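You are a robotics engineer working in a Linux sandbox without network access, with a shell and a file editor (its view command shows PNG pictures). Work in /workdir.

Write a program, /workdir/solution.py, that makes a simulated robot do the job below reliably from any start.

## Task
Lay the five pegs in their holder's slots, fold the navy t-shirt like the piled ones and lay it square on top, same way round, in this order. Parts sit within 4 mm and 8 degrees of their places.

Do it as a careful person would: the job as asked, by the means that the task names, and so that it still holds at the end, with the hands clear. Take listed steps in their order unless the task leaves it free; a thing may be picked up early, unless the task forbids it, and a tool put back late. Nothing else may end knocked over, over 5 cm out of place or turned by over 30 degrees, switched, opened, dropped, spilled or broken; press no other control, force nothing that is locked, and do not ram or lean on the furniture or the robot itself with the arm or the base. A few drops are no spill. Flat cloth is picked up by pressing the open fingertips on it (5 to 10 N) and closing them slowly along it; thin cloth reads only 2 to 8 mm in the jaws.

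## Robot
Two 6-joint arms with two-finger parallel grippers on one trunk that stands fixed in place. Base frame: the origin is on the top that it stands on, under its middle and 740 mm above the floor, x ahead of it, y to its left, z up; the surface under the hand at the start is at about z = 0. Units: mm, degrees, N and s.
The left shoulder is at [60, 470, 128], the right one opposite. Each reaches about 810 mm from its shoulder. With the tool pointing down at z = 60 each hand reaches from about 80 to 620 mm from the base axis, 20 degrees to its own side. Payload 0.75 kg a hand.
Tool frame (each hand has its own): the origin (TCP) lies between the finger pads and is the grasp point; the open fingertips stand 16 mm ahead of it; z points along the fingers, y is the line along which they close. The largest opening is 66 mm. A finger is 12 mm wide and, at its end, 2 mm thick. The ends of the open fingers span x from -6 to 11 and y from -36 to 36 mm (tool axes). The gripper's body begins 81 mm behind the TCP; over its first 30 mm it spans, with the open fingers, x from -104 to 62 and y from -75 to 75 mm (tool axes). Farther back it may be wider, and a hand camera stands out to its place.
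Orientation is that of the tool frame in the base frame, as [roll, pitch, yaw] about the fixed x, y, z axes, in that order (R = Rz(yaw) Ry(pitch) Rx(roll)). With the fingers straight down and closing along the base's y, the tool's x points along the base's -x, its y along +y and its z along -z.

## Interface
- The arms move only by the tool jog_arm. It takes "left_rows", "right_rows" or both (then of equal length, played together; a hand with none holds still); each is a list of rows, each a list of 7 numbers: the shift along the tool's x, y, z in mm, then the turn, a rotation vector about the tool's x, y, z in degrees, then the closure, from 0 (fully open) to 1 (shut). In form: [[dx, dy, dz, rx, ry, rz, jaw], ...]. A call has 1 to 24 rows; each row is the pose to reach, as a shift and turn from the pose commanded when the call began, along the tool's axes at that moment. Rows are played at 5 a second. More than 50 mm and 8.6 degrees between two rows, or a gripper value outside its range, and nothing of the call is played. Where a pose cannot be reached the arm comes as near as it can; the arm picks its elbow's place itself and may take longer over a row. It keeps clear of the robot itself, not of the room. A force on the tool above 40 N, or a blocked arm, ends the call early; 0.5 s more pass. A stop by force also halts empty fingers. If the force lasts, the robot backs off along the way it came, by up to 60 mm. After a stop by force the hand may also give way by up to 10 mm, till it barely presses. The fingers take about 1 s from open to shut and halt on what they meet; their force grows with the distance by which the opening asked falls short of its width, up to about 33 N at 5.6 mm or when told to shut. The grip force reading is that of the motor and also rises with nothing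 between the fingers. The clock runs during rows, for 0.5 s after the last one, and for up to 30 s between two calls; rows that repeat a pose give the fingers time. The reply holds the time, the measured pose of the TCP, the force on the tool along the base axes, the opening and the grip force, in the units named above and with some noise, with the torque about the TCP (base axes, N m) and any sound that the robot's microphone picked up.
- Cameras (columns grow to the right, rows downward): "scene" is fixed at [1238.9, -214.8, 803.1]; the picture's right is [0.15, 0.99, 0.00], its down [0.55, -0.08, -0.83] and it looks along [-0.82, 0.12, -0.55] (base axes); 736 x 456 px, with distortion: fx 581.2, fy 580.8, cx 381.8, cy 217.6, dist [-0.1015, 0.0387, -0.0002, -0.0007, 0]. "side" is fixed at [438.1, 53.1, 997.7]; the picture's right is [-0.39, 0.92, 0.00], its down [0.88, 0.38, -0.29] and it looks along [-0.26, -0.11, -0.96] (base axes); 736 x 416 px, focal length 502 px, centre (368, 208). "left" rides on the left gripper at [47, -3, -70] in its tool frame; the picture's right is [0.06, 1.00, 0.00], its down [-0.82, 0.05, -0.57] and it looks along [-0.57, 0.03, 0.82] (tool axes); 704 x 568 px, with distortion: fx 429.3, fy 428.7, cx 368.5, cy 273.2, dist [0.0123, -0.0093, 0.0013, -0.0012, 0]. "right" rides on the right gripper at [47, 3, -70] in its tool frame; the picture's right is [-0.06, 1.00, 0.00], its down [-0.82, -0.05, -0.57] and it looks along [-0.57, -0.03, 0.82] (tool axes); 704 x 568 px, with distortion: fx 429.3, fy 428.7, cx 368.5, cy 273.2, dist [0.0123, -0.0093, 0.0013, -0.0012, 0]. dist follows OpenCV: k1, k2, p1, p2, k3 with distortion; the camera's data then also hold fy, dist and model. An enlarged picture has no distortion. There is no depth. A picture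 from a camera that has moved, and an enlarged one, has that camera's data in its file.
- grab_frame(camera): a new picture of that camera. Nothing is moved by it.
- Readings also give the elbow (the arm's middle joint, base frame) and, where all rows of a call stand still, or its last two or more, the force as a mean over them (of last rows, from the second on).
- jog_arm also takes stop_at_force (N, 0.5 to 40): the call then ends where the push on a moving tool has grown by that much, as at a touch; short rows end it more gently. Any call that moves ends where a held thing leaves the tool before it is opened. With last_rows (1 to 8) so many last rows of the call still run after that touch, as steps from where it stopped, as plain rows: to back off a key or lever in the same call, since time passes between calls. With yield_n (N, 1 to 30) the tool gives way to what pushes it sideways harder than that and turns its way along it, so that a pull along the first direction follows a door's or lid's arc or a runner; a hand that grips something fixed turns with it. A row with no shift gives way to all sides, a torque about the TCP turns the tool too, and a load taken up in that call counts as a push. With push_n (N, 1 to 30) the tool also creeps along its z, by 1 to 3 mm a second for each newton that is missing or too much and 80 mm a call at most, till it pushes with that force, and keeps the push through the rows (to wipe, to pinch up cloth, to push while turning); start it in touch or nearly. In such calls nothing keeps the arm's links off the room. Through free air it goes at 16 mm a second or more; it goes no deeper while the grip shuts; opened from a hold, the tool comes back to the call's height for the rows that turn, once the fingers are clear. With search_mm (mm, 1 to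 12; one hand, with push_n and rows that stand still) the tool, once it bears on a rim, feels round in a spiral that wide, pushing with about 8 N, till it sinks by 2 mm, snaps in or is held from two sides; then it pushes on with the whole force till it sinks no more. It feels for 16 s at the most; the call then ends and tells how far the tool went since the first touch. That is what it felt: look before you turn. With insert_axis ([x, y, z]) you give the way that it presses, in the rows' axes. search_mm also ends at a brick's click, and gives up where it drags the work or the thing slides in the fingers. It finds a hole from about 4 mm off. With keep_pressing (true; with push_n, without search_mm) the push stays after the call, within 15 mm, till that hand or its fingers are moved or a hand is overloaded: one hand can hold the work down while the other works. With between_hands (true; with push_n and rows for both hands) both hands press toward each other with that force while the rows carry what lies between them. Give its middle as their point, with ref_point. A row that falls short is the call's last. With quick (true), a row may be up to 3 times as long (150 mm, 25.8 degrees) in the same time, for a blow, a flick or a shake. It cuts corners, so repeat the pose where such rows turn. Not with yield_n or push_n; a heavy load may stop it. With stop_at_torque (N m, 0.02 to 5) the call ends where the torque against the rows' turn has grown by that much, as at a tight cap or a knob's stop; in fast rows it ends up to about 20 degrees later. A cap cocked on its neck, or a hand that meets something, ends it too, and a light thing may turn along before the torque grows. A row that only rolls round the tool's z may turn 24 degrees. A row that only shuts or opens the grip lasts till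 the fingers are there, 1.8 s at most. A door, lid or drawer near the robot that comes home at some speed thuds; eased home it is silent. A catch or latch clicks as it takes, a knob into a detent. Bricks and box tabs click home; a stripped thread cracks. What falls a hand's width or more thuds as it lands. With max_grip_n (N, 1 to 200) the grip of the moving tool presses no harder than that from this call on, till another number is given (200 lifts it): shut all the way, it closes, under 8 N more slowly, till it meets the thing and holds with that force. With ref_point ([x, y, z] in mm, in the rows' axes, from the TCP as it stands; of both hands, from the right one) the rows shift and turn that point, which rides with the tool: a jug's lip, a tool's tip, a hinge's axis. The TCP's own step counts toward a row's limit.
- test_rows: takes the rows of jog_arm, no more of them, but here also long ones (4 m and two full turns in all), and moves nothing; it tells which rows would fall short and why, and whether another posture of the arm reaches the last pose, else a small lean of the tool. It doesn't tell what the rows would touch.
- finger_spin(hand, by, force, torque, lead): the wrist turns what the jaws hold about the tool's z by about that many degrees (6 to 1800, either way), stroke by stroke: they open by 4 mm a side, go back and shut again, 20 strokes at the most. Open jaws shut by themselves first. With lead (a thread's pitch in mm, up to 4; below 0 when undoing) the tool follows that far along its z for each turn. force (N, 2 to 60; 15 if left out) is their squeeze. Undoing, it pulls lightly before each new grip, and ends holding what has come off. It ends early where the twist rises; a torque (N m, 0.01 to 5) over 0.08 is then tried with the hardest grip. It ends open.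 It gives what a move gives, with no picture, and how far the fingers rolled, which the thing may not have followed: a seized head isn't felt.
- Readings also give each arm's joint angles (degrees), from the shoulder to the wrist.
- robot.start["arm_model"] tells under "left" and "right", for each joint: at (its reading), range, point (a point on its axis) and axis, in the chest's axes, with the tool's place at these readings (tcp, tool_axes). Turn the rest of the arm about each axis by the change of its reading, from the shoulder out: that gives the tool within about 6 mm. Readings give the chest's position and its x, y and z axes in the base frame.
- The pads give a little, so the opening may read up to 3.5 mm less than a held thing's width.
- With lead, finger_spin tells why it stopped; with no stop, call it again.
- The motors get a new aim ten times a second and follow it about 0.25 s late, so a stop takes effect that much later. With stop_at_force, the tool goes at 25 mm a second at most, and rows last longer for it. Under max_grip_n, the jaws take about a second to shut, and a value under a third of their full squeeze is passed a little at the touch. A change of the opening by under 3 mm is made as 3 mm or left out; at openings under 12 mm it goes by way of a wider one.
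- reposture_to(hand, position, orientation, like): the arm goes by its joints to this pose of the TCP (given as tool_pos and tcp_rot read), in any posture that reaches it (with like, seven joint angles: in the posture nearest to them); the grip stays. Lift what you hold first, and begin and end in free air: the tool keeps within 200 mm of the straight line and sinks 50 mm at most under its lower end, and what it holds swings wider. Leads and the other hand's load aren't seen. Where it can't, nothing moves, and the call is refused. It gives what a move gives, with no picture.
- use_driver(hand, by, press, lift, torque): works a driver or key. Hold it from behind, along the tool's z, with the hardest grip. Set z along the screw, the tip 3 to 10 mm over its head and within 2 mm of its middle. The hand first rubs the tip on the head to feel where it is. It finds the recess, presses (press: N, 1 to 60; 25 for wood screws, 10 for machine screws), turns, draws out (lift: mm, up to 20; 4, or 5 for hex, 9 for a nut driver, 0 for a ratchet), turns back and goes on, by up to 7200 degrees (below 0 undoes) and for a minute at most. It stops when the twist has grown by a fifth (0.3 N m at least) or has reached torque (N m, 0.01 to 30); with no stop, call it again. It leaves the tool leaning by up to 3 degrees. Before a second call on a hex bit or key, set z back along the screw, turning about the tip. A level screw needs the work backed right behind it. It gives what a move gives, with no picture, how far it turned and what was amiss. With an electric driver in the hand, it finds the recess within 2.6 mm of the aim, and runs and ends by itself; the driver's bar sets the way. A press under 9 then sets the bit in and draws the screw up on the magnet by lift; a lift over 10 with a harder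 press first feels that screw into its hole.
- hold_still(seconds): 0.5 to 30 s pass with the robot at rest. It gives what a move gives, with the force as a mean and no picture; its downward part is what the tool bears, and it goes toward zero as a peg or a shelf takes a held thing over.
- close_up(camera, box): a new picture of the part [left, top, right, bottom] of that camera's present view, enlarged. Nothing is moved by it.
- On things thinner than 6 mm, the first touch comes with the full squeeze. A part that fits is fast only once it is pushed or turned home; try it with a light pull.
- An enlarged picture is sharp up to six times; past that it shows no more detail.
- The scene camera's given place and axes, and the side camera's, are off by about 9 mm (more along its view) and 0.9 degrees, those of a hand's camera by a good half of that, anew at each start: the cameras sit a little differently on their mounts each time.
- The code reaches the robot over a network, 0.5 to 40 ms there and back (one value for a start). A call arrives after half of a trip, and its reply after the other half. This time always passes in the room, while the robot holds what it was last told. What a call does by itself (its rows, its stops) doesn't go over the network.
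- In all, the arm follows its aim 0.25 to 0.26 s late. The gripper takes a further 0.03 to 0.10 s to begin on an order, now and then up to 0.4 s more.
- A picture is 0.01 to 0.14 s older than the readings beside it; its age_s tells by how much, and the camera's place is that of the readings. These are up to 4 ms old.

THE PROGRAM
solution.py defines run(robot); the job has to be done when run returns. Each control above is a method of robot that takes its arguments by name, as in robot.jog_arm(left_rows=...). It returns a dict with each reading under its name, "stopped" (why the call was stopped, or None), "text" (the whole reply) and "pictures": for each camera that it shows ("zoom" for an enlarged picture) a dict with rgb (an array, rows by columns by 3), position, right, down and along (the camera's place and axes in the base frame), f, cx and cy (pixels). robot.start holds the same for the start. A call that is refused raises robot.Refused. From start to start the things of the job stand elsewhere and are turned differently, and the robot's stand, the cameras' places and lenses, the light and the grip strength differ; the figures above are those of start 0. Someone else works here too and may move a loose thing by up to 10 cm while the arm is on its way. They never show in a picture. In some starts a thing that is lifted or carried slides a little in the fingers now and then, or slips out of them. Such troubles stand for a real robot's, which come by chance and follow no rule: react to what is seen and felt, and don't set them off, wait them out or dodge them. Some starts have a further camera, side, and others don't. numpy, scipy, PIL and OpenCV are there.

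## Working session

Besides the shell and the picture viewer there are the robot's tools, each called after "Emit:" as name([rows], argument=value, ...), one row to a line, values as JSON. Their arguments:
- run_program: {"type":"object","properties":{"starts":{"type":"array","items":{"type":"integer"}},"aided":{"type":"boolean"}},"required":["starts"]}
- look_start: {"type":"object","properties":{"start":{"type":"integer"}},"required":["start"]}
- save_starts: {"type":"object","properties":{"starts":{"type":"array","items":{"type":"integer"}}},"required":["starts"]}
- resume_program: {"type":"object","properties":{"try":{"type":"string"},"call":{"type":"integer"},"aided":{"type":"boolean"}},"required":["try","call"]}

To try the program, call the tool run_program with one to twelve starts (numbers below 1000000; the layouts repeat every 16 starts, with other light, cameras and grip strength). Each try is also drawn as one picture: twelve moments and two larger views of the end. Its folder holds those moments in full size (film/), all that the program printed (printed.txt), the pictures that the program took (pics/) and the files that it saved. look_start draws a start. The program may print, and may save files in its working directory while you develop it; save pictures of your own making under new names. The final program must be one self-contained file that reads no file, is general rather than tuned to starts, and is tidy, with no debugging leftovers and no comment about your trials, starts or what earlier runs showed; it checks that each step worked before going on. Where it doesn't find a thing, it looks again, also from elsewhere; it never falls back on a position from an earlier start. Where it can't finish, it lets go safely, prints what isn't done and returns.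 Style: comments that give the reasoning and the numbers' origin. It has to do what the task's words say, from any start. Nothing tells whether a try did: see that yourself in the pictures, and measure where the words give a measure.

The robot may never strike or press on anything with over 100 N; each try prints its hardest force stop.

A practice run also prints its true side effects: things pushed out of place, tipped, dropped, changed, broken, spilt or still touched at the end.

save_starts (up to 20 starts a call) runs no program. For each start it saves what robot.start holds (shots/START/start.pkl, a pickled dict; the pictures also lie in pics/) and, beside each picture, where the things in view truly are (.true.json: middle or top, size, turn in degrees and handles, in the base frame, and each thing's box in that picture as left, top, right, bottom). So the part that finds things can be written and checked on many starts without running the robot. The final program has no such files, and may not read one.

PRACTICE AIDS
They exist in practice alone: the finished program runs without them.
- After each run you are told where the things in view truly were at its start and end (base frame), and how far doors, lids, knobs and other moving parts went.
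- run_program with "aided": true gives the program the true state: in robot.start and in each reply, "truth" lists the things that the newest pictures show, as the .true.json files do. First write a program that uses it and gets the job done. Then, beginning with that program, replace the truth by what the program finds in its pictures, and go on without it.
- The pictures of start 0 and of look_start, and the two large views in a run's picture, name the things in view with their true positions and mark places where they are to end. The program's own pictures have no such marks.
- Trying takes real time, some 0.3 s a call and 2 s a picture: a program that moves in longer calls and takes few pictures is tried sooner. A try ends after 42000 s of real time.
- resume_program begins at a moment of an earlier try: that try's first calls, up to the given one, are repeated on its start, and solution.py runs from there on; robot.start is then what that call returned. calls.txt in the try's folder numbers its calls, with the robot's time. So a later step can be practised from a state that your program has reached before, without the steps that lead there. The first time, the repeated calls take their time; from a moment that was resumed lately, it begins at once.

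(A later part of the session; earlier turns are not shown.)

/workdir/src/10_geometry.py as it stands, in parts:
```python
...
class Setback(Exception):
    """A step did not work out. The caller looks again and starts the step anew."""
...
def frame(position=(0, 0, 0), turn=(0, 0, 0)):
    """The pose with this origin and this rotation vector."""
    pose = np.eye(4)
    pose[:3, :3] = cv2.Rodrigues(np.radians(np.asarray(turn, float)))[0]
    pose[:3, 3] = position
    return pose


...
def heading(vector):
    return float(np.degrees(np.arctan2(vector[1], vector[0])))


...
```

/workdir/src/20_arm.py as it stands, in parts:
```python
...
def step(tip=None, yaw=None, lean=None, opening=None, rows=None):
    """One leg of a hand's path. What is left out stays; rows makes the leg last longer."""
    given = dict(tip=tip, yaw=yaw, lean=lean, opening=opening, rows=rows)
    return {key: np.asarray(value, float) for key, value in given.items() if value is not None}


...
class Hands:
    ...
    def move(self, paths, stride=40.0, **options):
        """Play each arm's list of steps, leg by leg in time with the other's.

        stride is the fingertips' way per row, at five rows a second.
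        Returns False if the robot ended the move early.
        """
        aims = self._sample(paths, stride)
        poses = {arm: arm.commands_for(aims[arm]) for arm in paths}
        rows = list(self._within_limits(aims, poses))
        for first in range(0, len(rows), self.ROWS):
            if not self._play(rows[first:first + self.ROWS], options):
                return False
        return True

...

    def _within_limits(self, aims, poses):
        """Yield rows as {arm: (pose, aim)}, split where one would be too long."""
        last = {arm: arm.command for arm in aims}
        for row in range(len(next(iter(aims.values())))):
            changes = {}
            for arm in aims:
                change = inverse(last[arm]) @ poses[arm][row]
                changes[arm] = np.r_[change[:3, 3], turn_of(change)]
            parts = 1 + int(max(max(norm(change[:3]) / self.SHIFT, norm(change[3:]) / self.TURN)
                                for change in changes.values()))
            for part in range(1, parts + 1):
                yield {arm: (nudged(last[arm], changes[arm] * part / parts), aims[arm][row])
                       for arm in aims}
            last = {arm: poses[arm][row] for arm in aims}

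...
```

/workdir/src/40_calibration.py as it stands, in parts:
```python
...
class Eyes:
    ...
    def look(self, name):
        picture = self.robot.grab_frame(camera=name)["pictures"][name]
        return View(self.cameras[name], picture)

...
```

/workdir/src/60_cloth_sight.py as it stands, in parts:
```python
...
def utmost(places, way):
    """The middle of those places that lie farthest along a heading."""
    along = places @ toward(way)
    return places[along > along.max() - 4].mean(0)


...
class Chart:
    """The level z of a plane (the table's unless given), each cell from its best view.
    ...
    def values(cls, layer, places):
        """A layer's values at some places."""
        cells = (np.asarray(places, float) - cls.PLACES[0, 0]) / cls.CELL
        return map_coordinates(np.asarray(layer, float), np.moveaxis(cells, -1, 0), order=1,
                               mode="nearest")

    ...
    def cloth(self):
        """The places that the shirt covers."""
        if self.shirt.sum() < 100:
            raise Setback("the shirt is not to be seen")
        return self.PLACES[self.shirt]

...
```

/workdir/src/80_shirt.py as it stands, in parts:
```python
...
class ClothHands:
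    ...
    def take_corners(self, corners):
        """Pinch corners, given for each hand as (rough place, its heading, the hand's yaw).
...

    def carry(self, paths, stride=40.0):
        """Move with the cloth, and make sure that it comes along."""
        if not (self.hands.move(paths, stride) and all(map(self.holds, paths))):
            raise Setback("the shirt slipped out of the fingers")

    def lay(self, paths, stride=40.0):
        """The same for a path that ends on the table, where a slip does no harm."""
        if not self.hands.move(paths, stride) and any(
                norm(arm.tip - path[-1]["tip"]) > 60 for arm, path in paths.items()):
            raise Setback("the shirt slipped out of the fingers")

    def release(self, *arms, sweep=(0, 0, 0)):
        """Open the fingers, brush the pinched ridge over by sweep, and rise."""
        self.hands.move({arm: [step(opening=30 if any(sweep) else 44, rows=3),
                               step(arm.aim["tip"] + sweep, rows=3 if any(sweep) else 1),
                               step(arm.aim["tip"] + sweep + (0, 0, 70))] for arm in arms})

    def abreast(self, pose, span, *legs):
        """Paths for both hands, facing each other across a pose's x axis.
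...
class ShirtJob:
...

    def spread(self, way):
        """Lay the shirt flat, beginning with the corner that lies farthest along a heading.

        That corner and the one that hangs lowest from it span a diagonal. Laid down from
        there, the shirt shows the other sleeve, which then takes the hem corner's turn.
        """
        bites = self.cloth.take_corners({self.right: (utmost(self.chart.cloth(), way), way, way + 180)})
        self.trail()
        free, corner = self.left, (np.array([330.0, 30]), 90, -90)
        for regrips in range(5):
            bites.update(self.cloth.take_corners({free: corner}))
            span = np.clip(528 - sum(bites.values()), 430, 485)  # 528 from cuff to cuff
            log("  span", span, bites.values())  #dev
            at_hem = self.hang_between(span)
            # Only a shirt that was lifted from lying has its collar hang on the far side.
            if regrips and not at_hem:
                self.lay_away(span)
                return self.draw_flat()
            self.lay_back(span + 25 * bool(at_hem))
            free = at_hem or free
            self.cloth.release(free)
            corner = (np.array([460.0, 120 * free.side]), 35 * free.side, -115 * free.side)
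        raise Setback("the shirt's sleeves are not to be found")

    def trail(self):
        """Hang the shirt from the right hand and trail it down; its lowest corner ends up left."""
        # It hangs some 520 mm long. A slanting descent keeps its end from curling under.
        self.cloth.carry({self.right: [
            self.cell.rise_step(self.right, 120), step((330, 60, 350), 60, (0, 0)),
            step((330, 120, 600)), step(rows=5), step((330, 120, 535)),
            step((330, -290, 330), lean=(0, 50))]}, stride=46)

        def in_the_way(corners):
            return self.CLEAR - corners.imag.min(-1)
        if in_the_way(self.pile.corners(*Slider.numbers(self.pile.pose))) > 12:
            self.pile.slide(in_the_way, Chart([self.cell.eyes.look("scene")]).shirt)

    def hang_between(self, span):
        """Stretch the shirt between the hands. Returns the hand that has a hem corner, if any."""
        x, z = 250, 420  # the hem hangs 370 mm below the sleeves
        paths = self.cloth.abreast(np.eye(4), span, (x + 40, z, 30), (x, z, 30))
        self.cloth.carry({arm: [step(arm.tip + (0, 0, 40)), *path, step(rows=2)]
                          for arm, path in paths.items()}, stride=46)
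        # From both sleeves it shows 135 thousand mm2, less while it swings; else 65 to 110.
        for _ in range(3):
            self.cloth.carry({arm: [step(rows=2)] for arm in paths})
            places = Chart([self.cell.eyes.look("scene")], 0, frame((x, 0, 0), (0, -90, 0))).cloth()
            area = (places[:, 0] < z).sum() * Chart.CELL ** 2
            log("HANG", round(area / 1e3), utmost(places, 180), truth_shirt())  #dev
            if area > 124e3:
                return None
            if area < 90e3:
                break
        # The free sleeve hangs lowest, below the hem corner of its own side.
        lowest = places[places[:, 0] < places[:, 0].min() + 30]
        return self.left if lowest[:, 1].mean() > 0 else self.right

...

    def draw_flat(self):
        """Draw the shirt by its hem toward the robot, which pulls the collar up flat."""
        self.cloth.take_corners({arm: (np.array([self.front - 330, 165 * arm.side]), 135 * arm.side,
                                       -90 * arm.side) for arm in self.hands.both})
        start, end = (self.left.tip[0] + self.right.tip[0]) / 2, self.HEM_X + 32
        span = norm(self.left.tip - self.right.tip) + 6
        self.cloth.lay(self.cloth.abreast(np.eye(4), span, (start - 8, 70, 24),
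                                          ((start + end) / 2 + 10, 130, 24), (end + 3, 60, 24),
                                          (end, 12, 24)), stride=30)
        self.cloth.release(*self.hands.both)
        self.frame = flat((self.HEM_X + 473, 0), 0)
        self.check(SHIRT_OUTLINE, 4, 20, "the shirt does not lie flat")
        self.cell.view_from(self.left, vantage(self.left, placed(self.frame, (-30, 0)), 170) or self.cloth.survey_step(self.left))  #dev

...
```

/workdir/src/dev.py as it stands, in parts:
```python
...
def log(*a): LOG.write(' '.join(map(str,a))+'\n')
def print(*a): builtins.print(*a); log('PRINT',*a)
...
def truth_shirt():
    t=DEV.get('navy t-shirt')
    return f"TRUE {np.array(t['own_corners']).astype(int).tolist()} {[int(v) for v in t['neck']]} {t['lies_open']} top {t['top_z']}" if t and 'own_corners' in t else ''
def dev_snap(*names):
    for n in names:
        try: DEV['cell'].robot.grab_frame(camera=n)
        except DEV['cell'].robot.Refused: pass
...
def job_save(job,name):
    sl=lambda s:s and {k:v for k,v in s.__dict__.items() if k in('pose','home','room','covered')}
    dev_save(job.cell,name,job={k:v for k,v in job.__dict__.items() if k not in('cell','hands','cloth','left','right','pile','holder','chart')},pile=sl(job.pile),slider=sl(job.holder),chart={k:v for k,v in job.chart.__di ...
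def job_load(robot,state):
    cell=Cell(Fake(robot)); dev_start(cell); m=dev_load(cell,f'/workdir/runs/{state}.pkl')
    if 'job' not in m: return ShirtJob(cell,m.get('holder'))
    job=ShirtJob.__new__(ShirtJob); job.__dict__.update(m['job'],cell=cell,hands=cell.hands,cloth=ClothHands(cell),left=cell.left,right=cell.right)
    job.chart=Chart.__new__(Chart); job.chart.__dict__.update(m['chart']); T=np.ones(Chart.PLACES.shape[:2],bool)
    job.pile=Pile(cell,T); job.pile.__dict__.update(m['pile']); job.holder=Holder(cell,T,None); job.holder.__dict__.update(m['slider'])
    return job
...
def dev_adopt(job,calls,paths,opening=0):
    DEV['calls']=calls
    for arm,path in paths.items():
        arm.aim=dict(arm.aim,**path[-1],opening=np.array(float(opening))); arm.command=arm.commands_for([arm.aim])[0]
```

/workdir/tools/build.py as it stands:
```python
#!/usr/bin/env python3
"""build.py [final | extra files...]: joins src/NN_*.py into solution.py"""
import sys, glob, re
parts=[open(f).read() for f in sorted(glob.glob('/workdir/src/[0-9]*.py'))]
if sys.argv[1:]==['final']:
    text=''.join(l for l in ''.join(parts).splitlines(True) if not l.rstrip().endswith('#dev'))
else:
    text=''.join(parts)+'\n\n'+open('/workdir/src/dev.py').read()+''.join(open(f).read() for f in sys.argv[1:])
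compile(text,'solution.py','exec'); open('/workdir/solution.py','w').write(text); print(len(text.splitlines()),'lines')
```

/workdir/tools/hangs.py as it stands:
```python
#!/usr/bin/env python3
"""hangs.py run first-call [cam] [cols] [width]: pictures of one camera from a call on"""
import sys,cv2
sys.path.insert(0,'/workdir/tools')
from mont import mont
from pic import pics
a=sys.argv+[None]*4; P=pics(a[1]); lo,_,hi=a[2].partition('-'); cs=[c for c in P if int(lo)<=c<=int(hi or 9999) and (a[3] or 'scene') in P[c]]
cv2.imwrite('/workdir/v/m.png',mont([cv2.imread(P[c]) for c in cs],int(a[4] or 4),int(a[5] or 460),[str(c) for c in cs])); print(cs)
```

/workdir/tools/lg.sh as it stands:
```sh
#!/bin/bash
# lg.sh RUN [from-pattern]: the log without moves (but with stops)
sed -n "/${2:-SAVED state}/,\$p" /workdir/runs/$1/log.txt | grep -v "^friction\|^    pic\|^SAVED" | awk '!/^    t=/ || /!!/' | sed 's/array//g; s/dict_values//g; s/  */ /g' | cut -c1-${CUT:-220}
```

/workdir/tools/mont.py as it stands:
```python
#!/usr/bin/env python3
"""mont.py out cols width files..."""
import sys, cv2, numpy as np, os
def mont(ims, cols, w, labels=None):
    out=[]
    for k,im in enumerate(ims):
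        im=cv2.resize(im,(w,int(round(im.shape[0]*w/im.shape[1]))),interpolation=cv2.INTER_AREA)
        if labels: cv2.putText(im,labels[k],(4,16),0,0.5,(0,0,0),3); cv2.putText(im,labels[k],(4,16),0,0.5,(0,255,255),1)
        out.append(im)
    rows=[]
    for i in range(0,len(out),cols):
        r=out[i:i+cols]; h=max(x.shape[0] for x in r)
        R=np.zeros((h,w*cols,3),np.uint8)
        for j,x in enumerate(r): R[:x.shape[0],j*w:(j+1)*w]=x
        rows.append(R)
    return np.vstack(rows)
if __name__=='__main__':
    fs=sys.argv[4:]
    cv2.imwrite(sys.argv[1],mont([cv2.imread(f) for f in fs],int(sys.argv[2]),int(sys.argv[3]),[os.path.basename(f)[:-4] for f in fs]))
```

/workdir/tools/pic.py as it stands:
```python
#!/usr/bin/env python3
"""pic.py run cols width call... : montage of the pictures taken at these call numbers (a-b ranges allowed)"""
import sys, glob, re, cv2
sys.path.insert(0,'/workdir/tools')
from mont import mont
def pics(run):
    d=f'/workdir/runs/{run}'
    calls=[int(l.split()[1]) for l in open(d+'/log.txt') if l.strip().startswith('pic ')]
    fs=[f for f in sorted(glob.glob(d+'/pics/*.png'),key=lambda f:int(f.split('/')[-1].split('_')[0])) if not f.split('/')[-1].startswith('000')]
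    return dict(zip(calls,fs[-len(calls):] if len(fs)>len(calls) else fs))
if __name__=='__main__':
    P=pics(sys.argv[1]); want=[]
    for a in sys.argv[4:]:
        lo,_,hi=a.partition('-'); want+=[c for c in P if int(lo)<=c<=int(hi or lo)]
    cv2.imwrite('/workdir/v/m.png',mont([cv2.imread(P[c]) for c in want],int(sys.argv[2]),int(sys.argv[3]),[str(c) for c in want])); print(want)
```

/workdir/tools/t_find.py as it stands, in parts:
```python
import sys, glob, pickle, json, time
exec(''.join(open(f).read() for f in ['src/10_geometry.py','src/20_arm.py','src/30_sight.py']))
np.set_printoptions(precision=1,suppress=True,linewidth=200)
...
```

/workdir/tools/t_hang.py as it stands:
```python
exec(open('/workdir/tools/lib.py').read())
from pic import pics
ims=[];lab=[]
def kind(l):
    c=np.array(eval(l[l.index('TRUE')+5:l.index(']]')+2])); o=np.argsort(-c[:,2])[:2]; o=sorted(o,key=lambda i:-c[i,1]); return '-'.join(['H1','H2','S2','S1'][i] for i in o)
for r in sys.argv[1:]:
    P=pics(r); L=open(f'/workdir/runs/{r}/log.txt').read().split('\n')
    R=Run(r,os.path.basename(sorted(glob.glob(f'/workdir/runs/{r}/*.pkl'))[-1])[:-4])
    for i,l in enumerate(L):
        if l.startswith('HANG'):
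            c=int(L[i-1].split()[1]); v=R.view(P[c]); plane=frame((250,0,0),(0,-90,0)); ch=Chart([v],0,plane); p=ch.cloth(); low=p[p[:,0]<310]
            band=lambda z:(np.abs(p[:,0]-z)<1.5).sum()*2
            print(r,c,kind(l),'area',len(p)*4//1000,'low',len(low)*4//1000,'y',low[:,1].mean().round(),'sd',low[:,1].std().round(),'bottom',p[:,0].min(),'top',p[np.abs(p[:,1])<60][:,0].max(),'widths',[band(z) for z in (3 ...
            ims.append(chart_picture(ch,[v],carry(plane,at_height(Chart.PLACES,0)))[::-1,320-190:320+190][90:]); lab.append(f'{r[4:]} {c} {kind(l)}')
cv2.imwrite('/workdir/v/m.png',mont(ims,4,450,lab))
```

```bash
cd /workdir && python3 - <<'EOF'
import re
s=open('tools/t_hang.py').read()
a=s.index("            print(r,c"); b=s.index("            ims.append")
s=s[:a]+"""            q=p[p[:,0]<420]; lo=lambda a,b:q[(q[:,1]>a)&(q[:,1]<b),0].min(initial=420); mid=np.median(q[:,1])
            print(r,c,kind(l),'area',len(q)*4//1000,'lowR',lo(-150,-110),'lowL',lo(110,150),'below200 R,L',[int(((q[:,0]<200)&(s*q[:,1]>60)).sum()*4/100) for s in(-1,1)],'w',[band(z) for z in (250,200,150,100)])
"""+s[b:]
open('tools/t_hang.py','w').write(s)
EOF
python3 tools/t_hang.py 035_start1 036_start1 038_start8 038_start10 039_start11; sed -n 1,24p src/40_calibration.py; sed -n 167,218p src/40_calibration.py
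```

```text
036_start1 240 S2-S1 area 83 lowR 158.0 lowL 288.0 below200 R,L [59, 0] w [np.int64(262), np.int64(244), np.int64(32), np.int64(0)]
036_start1 256 S2-H1 area 81 lowR 192.0 lowL 176.0 below200 R,L [20, 24] w [np.int64(202), np.int64(246), np.int64(130), np.int64(0)]
036_start1 269 S2-H1 area 92 lowR 72.0 lowL 138.0 below200 R,L [79, 43] w [np.int64(320), np.int64(268), np.int64(228), np.int64(152)]
036_start1 282 S2-S1 area 131 lowR 36.0 lowL 30.0 below200 R,L [241, 134] w [np.int64(336), np.int64(350), np.int64(346), np.int64(348)]
038_start8 214 H2-S1 area 77 lowR 208.0 lowL 186.0 below200 R,L [6, 26] w [np.int64(318), np.int64(276), np.int64(32), np.int64(0)]
038_start8 228 S2-S1 area 115 lowR 158.0 lowL 50.0 below200 R,L [31, 181] w [np.int64(344), np.int64(314), np.int64(262), np.int64(192)]
038_start8 242 S2-S1 area 135 lowR 30.0 lowL 54.0 below200 R,L [126, 206] w [np.int64(340), np.int64(340), np.int64(340), np.int64(340)]
038_start8 253 S2-H1 area 96 lowR 74.0 lowL 210.0 below200 R,L [86, 6] w [np.int64(282), np.int64(244), np.int64(176), np.int64(100)]
038_start8 267 S2-H1 area 106 lowR 78.0 lowL 160.0 below200 R,L [100, 37] w [np.int64(346), np.int64(270), np.int64(246), np.int64(130)]
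038_start8 278 S2-S1 area 133 lowR 30.0 lowL 46.0 below200 R,L [166, 179] w [np.int64(340), np.int64(340), np.int64(338), np.int64(338)]
038_start10 269 H2-S1 area 64 lowR 260.0 lowL 230.0 below200 R,L [0, 0] w [np.int64(228), np.int64(50), np.int64(0), np.int64(0)]
038_start10 286 H2-S1 area 102 lowR 148.0 lowL 52.0 below200 R,L [57, 151] w [np.int64(384), np.int64(346), np.int64(294), np.int64(228)]
038_start10 297 S2-S1 area 142 lowR 38.0 lowL 30.0 below200 R,L [121, 278] w [np.int64(366), np.int64(364), np.int64(364), np.int64(356)]
039_start11 191 S2-S1 area 136 lowR 42.0 lowL 34.0 below200 R,L [139, 193] w [np.int64(344), np.int64(340), np.int64(336), np.int64(336)]
039_start11 203 H2-S1 area 89 lowR 206.0 lowL 126.0 below200 R,L [7, 71] w [np.int64(294), np.int64(278), np.int64(188), np.int64(0)]
039_start11 215 S2-S1 area 119 lowR 78.0 lowL 52.0 below200 R,L [140, 145] w [np.int64(338), np.int64(338), np.int64(340), np.int64(340)]
039_start11 217 S2-S1 area 120 lowR 72.0 lowL 56.0 below200 R,L [147, 143] w [np.int64(338), np.int64(338), np.int64(342), np.int64(344)]
039_start11 219 S2-S1 area 119 lowR 74.0 lowL 56.0 below200 R,L [145, 143] w [np.int64(338), np.int64(338), np.int64(340), np.int64(344)]
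039_start11 231 H2-S1 area 62 lowR 306.0 lowL 122.0 below200 R,L [0, 43] w [np.int64(182), np.int64(152), np.int64(52), np.int64(0)]
039_start11 246 S2-S1 area 103 lowR 130.0 lowL 78.0 below200 R,L [74, 101] w [np.int64(330), np.int64(334), np.int64(290), np.int64(148)]
039_start11 248 S2-S1 area 104 lowR 130.0 lowL 76.0 below200 R,L [80, 101] w [np.int64(332), np.int64(338), np.int64(302), np.int64(158)]
039_start11 250 S2-S1 area 105 lowR 128.0 lowL 76.0 below200 R,L [83, 102] w [np.int64(332), np.int64(338), np.int64(320), np.int64(162)]
# --------------------------------------------------------------- calibration

# The way from a hand's camera through between its fingertips, in the tool frame.
SIGHT_LINE = np.array([-0.45, 0, 0.89])
POLE_CLEARANCE = 150.0  # the trunk is a pole on the base axis; a hand is 104 mm to its side


def vantage(arm, target, distance, turn=0.0, lean=0.0):
    """A step that shows the target between the open fingers, this far beyond them.

    turn counts from the arm's bearing, and lean away from its shoulder.
    """
    bearing = arm.bearing(target)
    for extra in sorted(range(-30, 60, 3), key=abs):
        leaned = (lean + extra) * toward(bearing)
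        sight = tool_pose((0, 0, 0), bearing + turn, leaned)[:3, :3] @ SIGHT_LINE
        tip = at_height(target, 0) - distance * sight
        if (tip[2] > 130 and tip[0] > 90 and norm(tip[:2]) > POLE_CLEARANCE + 30
                and norm(tip[:2] - arm.shoulder[:2]) > 190
                and arm.reaches(tool_pose(tip, bearing + turn, leaned))):
            return step(tip, bearing + turn, leaned, FULL_OPENING)
    return None


class Cell:
    """The robot with its hands and eyes."""

    # Views for the calibration, as distance, turn and lean: the wrist's errors only part
    # from the camera's when it rolls, and the shoulder's from the elbow's when the reach varies.
    STUDY_VIEWS = ((330, 0, 0), (270, 80, 0), (200, 0, -25), (270, -80, 0), (220, -140, 20),
                   (380, 0, 25), (200, 30, 10))

    def __init__(self, robot):
        self.robot = robot
        self.hands = Hands(robot)
        self.eyes = Eyes(robot, self.hands)
        self.left, self.right = self.hands.both

    def rest_step(self, arm):
        """Ahead of the arm's own shoulder and high: clear of the other arm and of the view."""
        return step((270, arm.side * 500, 300), 0, (0, 0), FULL_OPENING)

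    def rest(self, *arms):
        """Raise these hands and take them aside."""
        paths = {}
        for arm in arms:
            if norm(arm.aim["tip"] - self.rest_step(arm)["tip"]) > 1:
                paths[arm] = [self.rise_step(arm), self.rest_step(arm)]
        if paths:
            self.hands.move(paths, stride=46)

    def rise_step(self, arm, height=130):
        tip = arm.aim["tip"]
        return step(at_height(tip, max(tip[2], height)))

    def view_from(self, arm, pose_step):
        # The step is held for two rows more, since a picture is older than its readings.
        self.hands.go(arm, self.rise_step(arm), pose_step, step(rows=2), stride=46)
        return self.eyes.look(arm.name)

    def look_at(self, place, distance):
        """A view of a place on the table by the hand on whose side it is."""
        arm = self.left if place[1] > 0 else self.right
        self.rest(self.hands.other(arm))
        return self.view_from(arm, vantage(arm, place, distance) or self.rest_step(arm))

    def let_go(self):
        """Lower what a hand still holds, open the fingers and rise."""
        for arm in self.hands.both:
            if arm.aim["opening"] < 5 and arm.width > 0.8:
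                self.hands.go(arm, step(at_height(arm.aim["tip"], 25)), stop_at_force=15)
            if arm.aim["opening"] < 30:
                self.hands.go(arm, step(opening=30))
            self.hands.go(arm, self.rise_step(arm))

    def calibrate(self):
```

View /workdir/v/m.png

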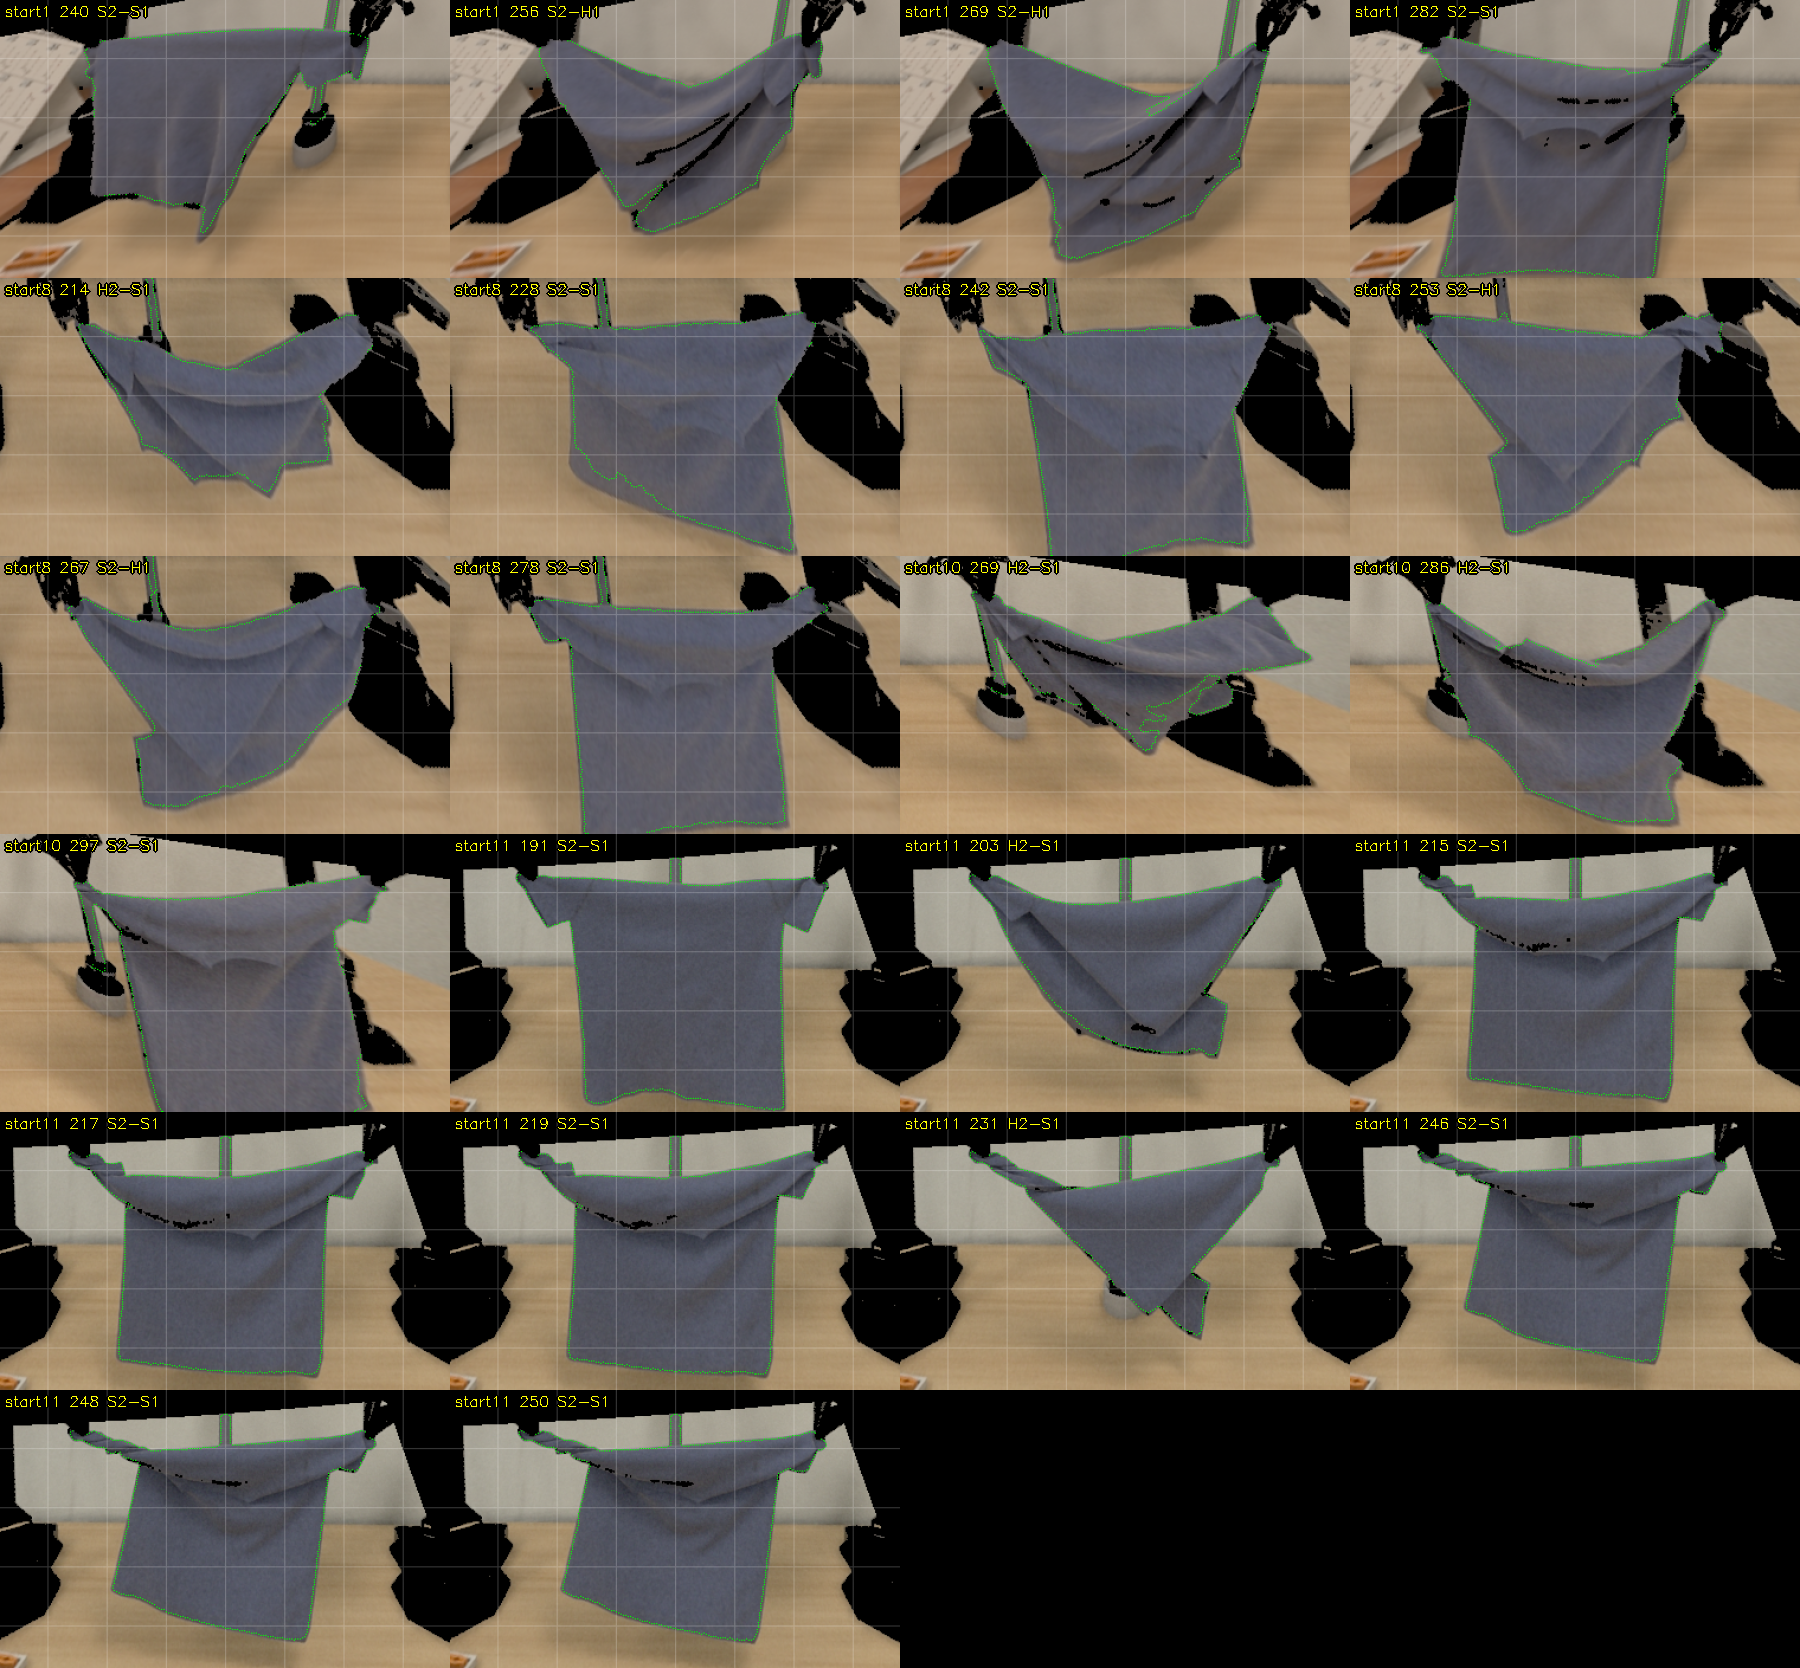

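```bash
cd /workdir && for r in 036_start1 038_start8 038_start10; do echo == $r; grep -a "HANG\|corner\|pinch\|span" runs/$r/log.txt | sed 's/array//g; s/dict_values//g; s/  */ /g' | cut -c1-190; done
```

```text
== 036_start1
 corner right [322. 97.2] [320.6 101.2] TRUE [[371, 268, 6], [344, 222, 2], [307, 281, 1], [312, 101, 7]] [274, 210, 2] 0.2 top 80.0
 pinch [('right', 5.8, ([326.3, 145.8, 6.1]), ([ 0.3, 19.8]), 28)]
 corner left [330. 30.] [ 307.6 -195.6] TRUE [[356, -335, 144], [342, -335, 24], [358, -209, 1], [314, -333, 343]] [281, -350, 109] 0.12 top 358.0
 corner left [ 307.6 -195.6] [ 311.4 -195.3] TRUE [[356, -335, 144], [342, -335, 24], [358, -209, 1], [314, -333, 343]] [281, -350, 109] 0.12 top 358.0
 pinch [('left', 15.8, ([ 317.8, -226.5, 8.4]), ([ 5.8, -14.5]), 44)]
 span 445.18202793610294 ([44.98234911484339, 31.835622949053665])
HANG -125 10.5 109 TRUE [[251, -157, 222], [277, -12, 150], [267, 238, 390], [245, -235, 417]] [222, 37, 342] 0.16 top 450.0
 corner right [330. -30.] [339. 65.2] TRUE [[345, 65, 2], [363, 331, 2], [321, 350, 318], [248, 167, 1]] [332, 305, 179] 0.19 top 373.0
 corner right [339. 65.2] [342.4 67.3] TRUE [[345, 65, 2], [363, 331, 2], [321, 350, 318], [248, 167, 1]] [332, 305, 179] 0.19 top 373.0
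 pinch [('right', 5.8, ([347.6, 110. , 5.7]), ([ 3.6, 12. ]), 24)]
 span 447.1383574826405 ([43.02601956830583, 31.835622949053665])
HANG 131 20.1 164 TRUE [[250, -257, 421], [272, -58, 165], [267, 252, 391], [233, -66, 79]] [264, 165, 246] 0.2 top 447.0
 corner left [330. 30.] [333. 2.2] TRUE [[314, -350, 341], [325, -355, 49], [328, 10, 10], [286, -209, 12]] [391, -101, 2] 0.22 top 359.0
 pinch [('left', 6.1, ([320.6, -19.8, 5.8]), ([ 6.6, -9.8]), 24)]
 span 453.66539647463344 ([43.02601956830583, 25.30858395706075])
HANG 131 6.4 164 TRUE [[248, -258, 420], [286, -67, 161], [255, 246, 412], [251, -115, 61]] [252, 147, 174] 0.23 top 435.0
 corner right [480. -70.] [ 451.2 -127.2] TRUE [[172, -276, 2], [384, -61, 16], [169, 258, 41], [450, -118, 1]] [370, 151, 2] 0.54 top 60.0
 corner right [ 451.2 -127.2] [ 450.9 -127.9] TRUE [[172, -276, 2], [384, -61, 16], [168, 258, 41], [450, -118, 1]] [370, 151, 2] 0.54 top 59.0
 pinch [('right', 5.6, ([ 428.1, -110. , 5.1]), ([ 0.1, 10. ]), 24)]
 span 467.7818587544898 ([28.909557288449445, 25.30858395706075])
HANG 3 4.7 172 TRUE [[274, -197, 68], [267, 147, 59], [254, 250, 411], [253, -245, 410]] [279, 14, 308] 0.14 top 435.0
 corner left [230. 165.] [214.5 139.8] TRUE [[225, -204, 2], [213, 146, 4], [546, 250, 6], [553, -245, 7]] [517, 15, 2] 0.75 top 34.0
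 corner right [ 230. -165.] [ 224.5 -201.8] TRUE [[225, -204, 2], [213, 146, 4], [546, 250, 6], [553, -245, 7]] [517, 15, 2] 0.75 top 34.0
 pinch [('left', 6.7, ([240.9, 123.3, 4.7]), ([ 0.9, -6.7]), 24), ('right', 6.7, ([ 251.7, -183.8, 4. ]), ([1.7, 8.2]), 24)]
== 038_start8
 corner right [296.4 77.3] [297.4 77.2] TRUE [[333, 241, 6], [307, 194, 2], [268, 251, 1], [284, 73, 3]] [238, 180, 2] 0.2 top 80.0
 pinch [('right', 2.9, ([306.4, 114.3, 4.3]), ([4.4, 6.3]), 24)]
 corner left [330. 30.] [396.5 36.9] TRUE [[266, -138, 9], [392, 37, 8], [231, -26, 1], [303, -314, 315]] [301, -261, 67] 0.3 top 336.0
 corner left [396.5 36.9] [396.2 36.8] TRUE [[266, -138, 9], [392, 37, 8], [231, -26, 1], [303, -314, 315]] [301, -261, 67] 0.3 top 336.0
 pinch [('left', 4.2, ([414.8, 14.4, 7. ]), ([2.8, 0.4]), 24)]
 span 460.7195334710321 ([38.11435469234935, 29.16611183661855])
HANG -146 9.4 139 TRUE [[263, 48, 159], [241, 242, 405], [223, 177, 156], [239, -251, 405]] [246, -96, 188] 0.21 top 432.0
 corner left [460. 120.] [351.2 187.2] TRUE [[375, 46, 16], [159, 258, 2], [329, 166, 1], [158, -263, 31]] [337, -101, 2] 0.49 top 54.0
 corner left [351.2 187.2] [350. 186.] TRUE [[375, 46, 16], [159, 258, 2], [329, 166, 1], [158, -263, 31]] [337, -101, 2] 0.49 top 54.0
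 pinch [('left', 3.4, ([338.7, 162.1, 6.7]), ([ 2.7, -1.9]), 24)]
 span 463.4334655576233 ([38.11435469234935, 26.452179750027305])
HANG -140 12.1 190 TRUE [[170, -156, 68], [268, 178, 80], [242, 226, 425], [249, -251, 409]] [292, -3, 314] 0.22 top 435.0
 corner right [330. -30.] [369.4 -48.8] TRUE [[358, 9, 14], [283, 137, 23], [321, 288, 329], [368, -46, 12]] [364, 216, 84] 0.22 top 337.0
 pinch [('right', 1.5, ([355.8, -26.5, 10.5]), ([3.8, 5.5]), 24)]
 span 475.4086163223872 ([26.139203927585474, 26.452179750027305])
HANG -6 4.4 183 TRUE [[269, -144, 39], [251, 201, 75], [242, 234, 424], [250, -244, 404]] [302, 12, 300] 0.2 top 434.0
 corner right [ 460. -120.] [ 479.5 -121.9] TRUE [[474, -134, 2], [467, 194, 2], [167, 237, 49], [176, -240, 19]] [288, 15, 8] 0.65 top 58.0
 pinch [('right', 4.6, ([ 462.5, -111. , 4.8]), ([8.5, 7. ]), 24)]
 span 481.4573855420101 ([20.090434707962608, 26.452179750027305])
HANG 127 13.4 153 TRUE [[259, -274, 418], [266, -41, 194], [242, 238, 426], [256, -120, 98]] [241, 134, 222] 0.15 top 436.0
 corner left [330. 30.] [317.4 38.8] TRUE [[319, -325, 318], [355, -294, 22], [313, 21, 3], [309, -188, 18]] [391, -74, 6] 0.24 top 341.0
 pinch [('left', 2.9, ([311. , 21.8, 6.3]), ([ 5. , -4.2]), 24)]
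 span 485.0 ([20.090434707962608, 18.205688238986024])
HANG 140 8.0 165 TRUE [[258, -278, 419], [279, -46, 177], [247, 250, 423], [245, -134, 80]] [249, 133, 180] 0.16 top 442.0
 corner right [ 460. -120.] [ 457.2 -133.2] TRUE [[168, -289, 8], [366, -43, 7], [165, 271, 51], [455, -131, 1]] [358, 138, 2] 0.61 top 69.0
 pinch [('right', 4.2, ([ 437.3, -125.4, 3.6]), ([5.3, 4.6]), 24)]
 span 485.0 ([21.287086772746562, 18.205688238986024])
HANG -4 3.8 193 TRUE [[272, -172, 61], [255, 172, 71], [247, 247, 423], [254, -251, 410]] [261, 4, 305] 0.13 top 442.0
 corner left [260. 165.] [647.2 -33.9] TRUE [[681, -154, -728], [661, 121, -728], [537, 203, -721], [484, -237, -733]] [470, -17, -739] 0.44 top -690.0
 corner right [ 260. -165.] [ 624.5 -233.8] TRUE [[681, -154, -728], [661, 121, -728], [537, 203, -721], [484, -237, -733]] [470, -17, -739] 0.44 top -690.0
 corner left [647.2 -33.9] [ 582.4 -240.4] TRUE [[681, -154, -728], [661, 121, -728], [537, 203, -721], [484, -237, -733]] [470, -17, -739] 0.44 top -690.0
 corner right [ 624.5 -233.8] [ 580.5 -303.8] TRUE [[681, -154, -728], [661, 121, -728], [537, 203, -721], [484, -237, -733]] [470, -17, -739] 0.44 top -690.0
 corner left [ 582.4 -240.4] [ 581.1 -275.8] TRUE [[681, -154, -728], [661, 121, -728], [537, 203, -721], [484, -237, -733]] [470, -17, -739] 0.44 top -690.0
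== 038_start10
 corner right [301. 97.1] [302.7 97.3] TRUE [[349, 263, 6], [323, 216, 2], [284, 272, 1], [299, 93, 7]] [255, 199, 2] 0.2 top 80.0
 pinch [('right', 3.2, ([311. , 131.3, 10.3]), ([3. , 5.3]), 24)]
 corner left [330. 30.] [358.3 18.7] TRUE [[342, -140, 8], [358, 17, 2], [300, -15, 1], [315, -312, 331]] [303, -265, 89] 0.26 top 349.0
 pinch [('left', 4.4, ([374. , -9.4, 6.6]), ([ 4. , -5.4]), 24)]
 span 460.85623581658524 ([34.967267555984776, 32.17649662742996])
HANG 168 15.1 208 TRUE [[240, 40, 159], [251, 239, 414], [226, 205, 221], [246, -255, 422]] [235, -75, 215] 0.21 top 443.0
 corner right [330. -30.] [399.4 -52.4] TRUE [[248, 206, 44], [318, 300, 323], [358, 208, 1], [401, -60, 1]] [337, 93, 2] 0.3 top 339.0
 corner right [399.4 -52.4] [399.4 -52.7] TRUE [[248, 206, 44], [318, 300, 323], [358, 208, 1], [401, -60, 1]] [337, 93, 2] 0.29 top 339.0
 pinch [('right', 3.2, ([391.1, -31.1, 6.1]), ([7.1, 4.9]), 24)]
 span 472.64360734719247 ([23.179896025377563, 32.17649662742996])
HANG -141 8.6 172 TRUE [[202, 4, 212], [251, 250, 412], [273, 121, 65], [253, -253, 420]] [272, -141, 170] 0.23 top 428.0
 corner left [460. 120.] [482.9 139.9] TRUE [[290, 22, 2], [149, 270, 2], [493, 128, 2], [170, -265, 50]] [395, -141, 3] 0.72 top 52.0
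 pinch [('left', 4.6, ([464.7, 127.4, 6.3]), ([ 4.7, -4.6]), 24)]
 span 482.80882479777495 ([23.179896025377563, 22.011279176847463])
HANG -9 6.7 139 TRUE [[268, -132, 41], [281, 194, 66], [261, 247, 402], [254, -260, 420]] [284, -13, 309] 0.14 top 428.0
```

```bash
cd /workdir && python3 - <<'EOF'
s=open('src/80_shirt.py').read()
a=s.index("    def spread(self, way):"); b=s.index("    def trail(self):")
s=s[:a]+'''    def spread(self, way):
        """Lay the shirt flat, beginning with the corner that lies farthest along a heading."""
        bites = self.cloth.take_corners({self.right: (utmost(self.chart.cloth(), way), way, way + 180)})
        self.trail()
        bites.update(self.cloth.take_corners({self.left: (np.array([330.0, 30]), 90, -90)}))
        self.lay_out(self.find_sleeves(bites))

    def find_sleeves(self, bites, done=()):
        """Regrip until the shirt hangs by both sleeves. Returns the span of the hands.

        Held by a sleeve and the opposite hem corner and laid toward the robot, the shirt
        shows its other sleeve, always with the same face up. Each hand takes its sleeve in
        that way; then neither sleeve is twisted, and the collar hangs on the far side.
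        """
        for _ in range(7):
            span = np.clip(528 - sum(bites.values()), 430, 485)  # 528 from cuff to cuff
            log("  span", span, bites.values())  #dev
            free = self.hang_between(span)
            if free:
                self.lay(span + 25, (480, 400), (480, 380, 4), (170, 50))  # the diagonal is longer
                corner, done = (np.array([460.0, 120 * free.side]), 35, -115), {*done, free}
            else:
                free = next((arm for arm in self.hands.both if arm not in done), None)
                if not free:
                    return span
                self.lay(span, (190, 385), (240, 340), (470, 150), (480, 50))
                corner = (np.array([210.0, 165 * free.side]), 135, -90)
            self.cloth.release(free)
            place, way, yaw = corner
            bites.update(self.cloth.take_corners({free: (place, way * free.side, yaw * free.side)}))
        raise Setback("the shirt's sleeves are not to be found")

'''+s[b:]
a=s.index("    def hang_between(self"); b=s.index("    def draw_flat(self):")
s=s[:a]+'''    def lay(self, span, *legs, stride=43, **options):
        """Carry the shirt between the hands along legs of x, z and, for a pause, rows."""
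        paths = self.cloth.abreast(np.eye(4), span, *[(x, z, 30) for x, z, *_ in legs])
        for path in paths.values():
            for pose_step, (_, _, *rows) in zip(path, legs):
                pose_step.update(step(rows=max(rows, default=1)))
        self.cloth.carry(paths, stride, **options)

    def hang_between(self, span):
        """Stretch the shirt between the hands. Returns the hand that has a hem corner, if any."""
        x, z = 250, 420  # the hem hangs 370 mm below the sleeves
        self.cloth.carry({arm: [step(arm.tip + (0, 0, 40))] for arm in self.hands.both})
        self.lay(span, (x + 40, z), (x, z), (x, z, 2))
        # From both sleeves it is 340 mm wide down to the hem, and seems less while it swings.
        # From a diagonal it tapers toward the free sleeve, on the side of the hem corner.
        for _ in range(3):
            self.lay(span, (x, z, 2))
            places = Chart([self.cell.eyes.look("scene")], 0, frame((x, 0, 0), (0, -90, 0))).cloth()
            width = np.mean([(places[:, 0] == height).sum() for height in (100, 120, 140)]) * Chart.CELL
            log("HANG", round(width), utmost(places, 180), truth_shirt())  #dev
            if width > 290:
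                return None
            if width < 170:
                break
        lowest = places[places[:, 0] < places[:, 0].min() + 30]
        return self.left if lowest[:, 1].mean() > 0 else self.right

    def lay_out(self, span):
        pass

'''+s[b:]
s=s.replace('''    def carry(self, paths, stride=40.0):
        """Move with the cloth, and make sure that it comes along."""
        if not (self.hands.move(paths, stride) and''','''    def carry(self, paths, stride=40.0, **options):
        """Move with the cloth, and make sure that it comes along."""
        if not (self.hands.move(paths, stride, **options) and''')
open('src/80_shirt.py','w').write(s)
s=open('src/20_arm.py').read()
s=s.replace("rows = list(self._within_limits(aims, poses))","rows = list(self._within_limits(aims, poses, 3 if options.get(\"quick\") else 1))")
s=s.replace("def _within_limits(self, aims, poses):","def _within_limits(self, aims, poses, pace):")
s=s.replace("""                                for change in changes.values()))""","""                                for change in changes.values()) / pace)""")
open('src/20_arm.py','w').write(s)
EOF
grep -a "span" runs/039_start11/log.txt | head -3
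cat > exp/r.py <<'EOF'
def run(robot):
    job=job_load(robot,'039_start11/room'); c=job.cloth; H=job.hands; L,R=H.both; E=np.eye(4)
    dev_adopt(job,219,c.abreast(E,472,(250,420,30)))
    span=job.find_sleeves({R:30,L:26},{L}); job_save(job,'square'); log('SPAN',span)
    def snap(tag):
        dev_snap('scene'); log('SNAP',tag,truth_shirt())
    up=lambda:job.lay(span,(400,170),(170,390),(110,425))
    job.lay(span,(100,420),(100,420,3),(100,385),(150,338),(400,135),(400,25)); snap('slow'); up()
    job.lay(span,(100,420,3),(100,385),(150,338),(260,235))
    job.lay(span,(395,175),(440,35),(440,20),(440,20),stride=149,quick=True); snap('quick1'); up()
    job.lay(span,(100,420,3),(100,385),(150,338),(190,300))
    job.lay(span,(290,230),(415,160),(400,22),(400,20),stride=149,quick=True); snap('quick2')
EOF
python3 tools/build.py exp/r.py && echo built
```

```text
  span 477.0902485535073 dict_values([35.232516537820864, 15.677234908671837])
  span 466.9183041272682 dict_values([35.232516537820864, 25.84917933491095])
  span 471.92685885844855 dict_values([35.232516537820864, 20.840624603730607])
2249 lines
built
```

Emit:
resume_program(try="039_start11", call=219, aided=true)

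```text
start 11: the program ran to its end; ended at 415 s after 40 calls; force stops 0; side effects: ft tee is still touched; picture: runs/045_start11/film.png
truly, at the start (base frame, mm): peg holder middle [288.0, -412.0, 8.0], turned -102.0 degrees; line peg middle [442.0, -335.0, 8.0], turned 163.0 degrees; line peg middle [452.0, -61.0, 8.0], turned 118.0 degrees; line peg middle [371.0, -181.0, 8.0], turned 142.0 degrees; line peg middle [470.0, -215.0, 8.0], turned 125.0 degrees; line peg middle [242.0, -109.0, 8.0], turned -26.0 degrees; navy t-shirt middle [326.0, 178.0, 26.0], its own corners (two of the hem, then the upper outer ends) [[375.0, 211.0, 6.0], [359.0, 160.0, 2.0], [310.0, 209.0, 1.0], [356.0, 35.0, 7.0]], the middle of its top edge [294.0, 132.0, 2.0], 20% lying open
truly, at the end (base frame, mm): peg holder middle [289.0, -412.0, 8.0], turned -99.0 degrees; line peg middle [356.0, -422.0, 14.0], turned -100.0 degrees; line peg middle [221.0, -401.0, 14.0], turned 81.0 degrees; line peg middle [324.0, -416.0, 14.0], turned -99.0 degrees; line peg middle [290.0, -413.0, 14.0], turned 80.0 degrees; line peg middle [257.0, -407.0, 14.0], turned 80.0 degrees; navy t-shirt middle [351.0, -2.0, 6.0], its own corners (two of the hem, then the upper outer ends) [[136.0, -185.0, 2.0], [139.0, 163.0, 14.0], [396.0, 254.0, 14.0], [409.0, -252.0, 2.0]], the middle of its top edge [506.0, 3.0, 2.0], 75% lying open; piled t-shirt middle [343.0, 490.0, 31.0], turned 114.0 degrees; piled t-shirt middle [331.0, 491.0, 10.0], turned 111.0 degrees
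```

```bash
cd /workdir && tools/lg.sh 045_start11 . ; grep -a SAVED runs/045_start11/log.txt; python3 tools/hangs.py 045_start11 220 scene 3 600
```

```text
 span 472 ([30, 26])
HANG 344 [57.9 74.3] TRUE [[242, -185, 79], [251, 150, 66], [244, 250, 412], [242, -259, 428]] [256, -9, 304] 0.14 top 438.0
 corner right [ 210. -165.] [ 203.5 -182.9] TRUE [[199, -189, 2], [189, 139, 2], [475, 251, 44], [512, -265, 3]] [452, -2, 2] 0.69 top 67.0
 pinch [('right', 3.9, ([ 232. , -170.1, 5.7]), ([4. , 3.9]), 24)]
 span 470.718773795485 ([31.281226204515015, 26])
HANG 165 [ 75.3 -125.8] TRUE [[245, -248, 405], [221, -45, 166], [246, 246, 411], [249, -129, 69]] [245, 131, 181] 0.18 top 433.0
 corner right [ 460. -120.] [ 478.9 -139.9] TRUE [[165, -280, 2], [311, -40, 2], [168, 265, 39], [479, -130, 1]] [390, 140, 2] 0.65 top 61.0
 pinch [('right', 4.8, ([ 460.8, -127.3, 3.7]), ([6.8, 4.7]), 24)]
 span 480.0104659537008 ([21.98953404629919, 26])
HANG 339 [51.8 3. ] TRUE [[231, -176, 55], [234, 167, 63], [243, 252, 411], [254, -251, 400]] [292, 3, 296] 0.2 top 433.0
SPAN 480.0104659537008
SNAP slow TRUE [[120, -179, 2], [112, 155, 6], [393, 254, 19], [404, -250, 7]] [476, 3, 2] 0.72 top 40.0
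SNAP quick1 TRUE [[121, -179, 2], [126, 167, 14], [437, 253, 17], [447, -248, 4]] [507, 5, 2] 0.76 top 41.0
SNAP quick2 TRUE [[136, -185, 2], [139, 163, 14], [396, 254, 14], [409, -252, 2]] [506, 3, 2] 0.75 top 36.0
SAVED square after call 249
[223, 228, 236, 241, 249, 251, 255, 259]
```

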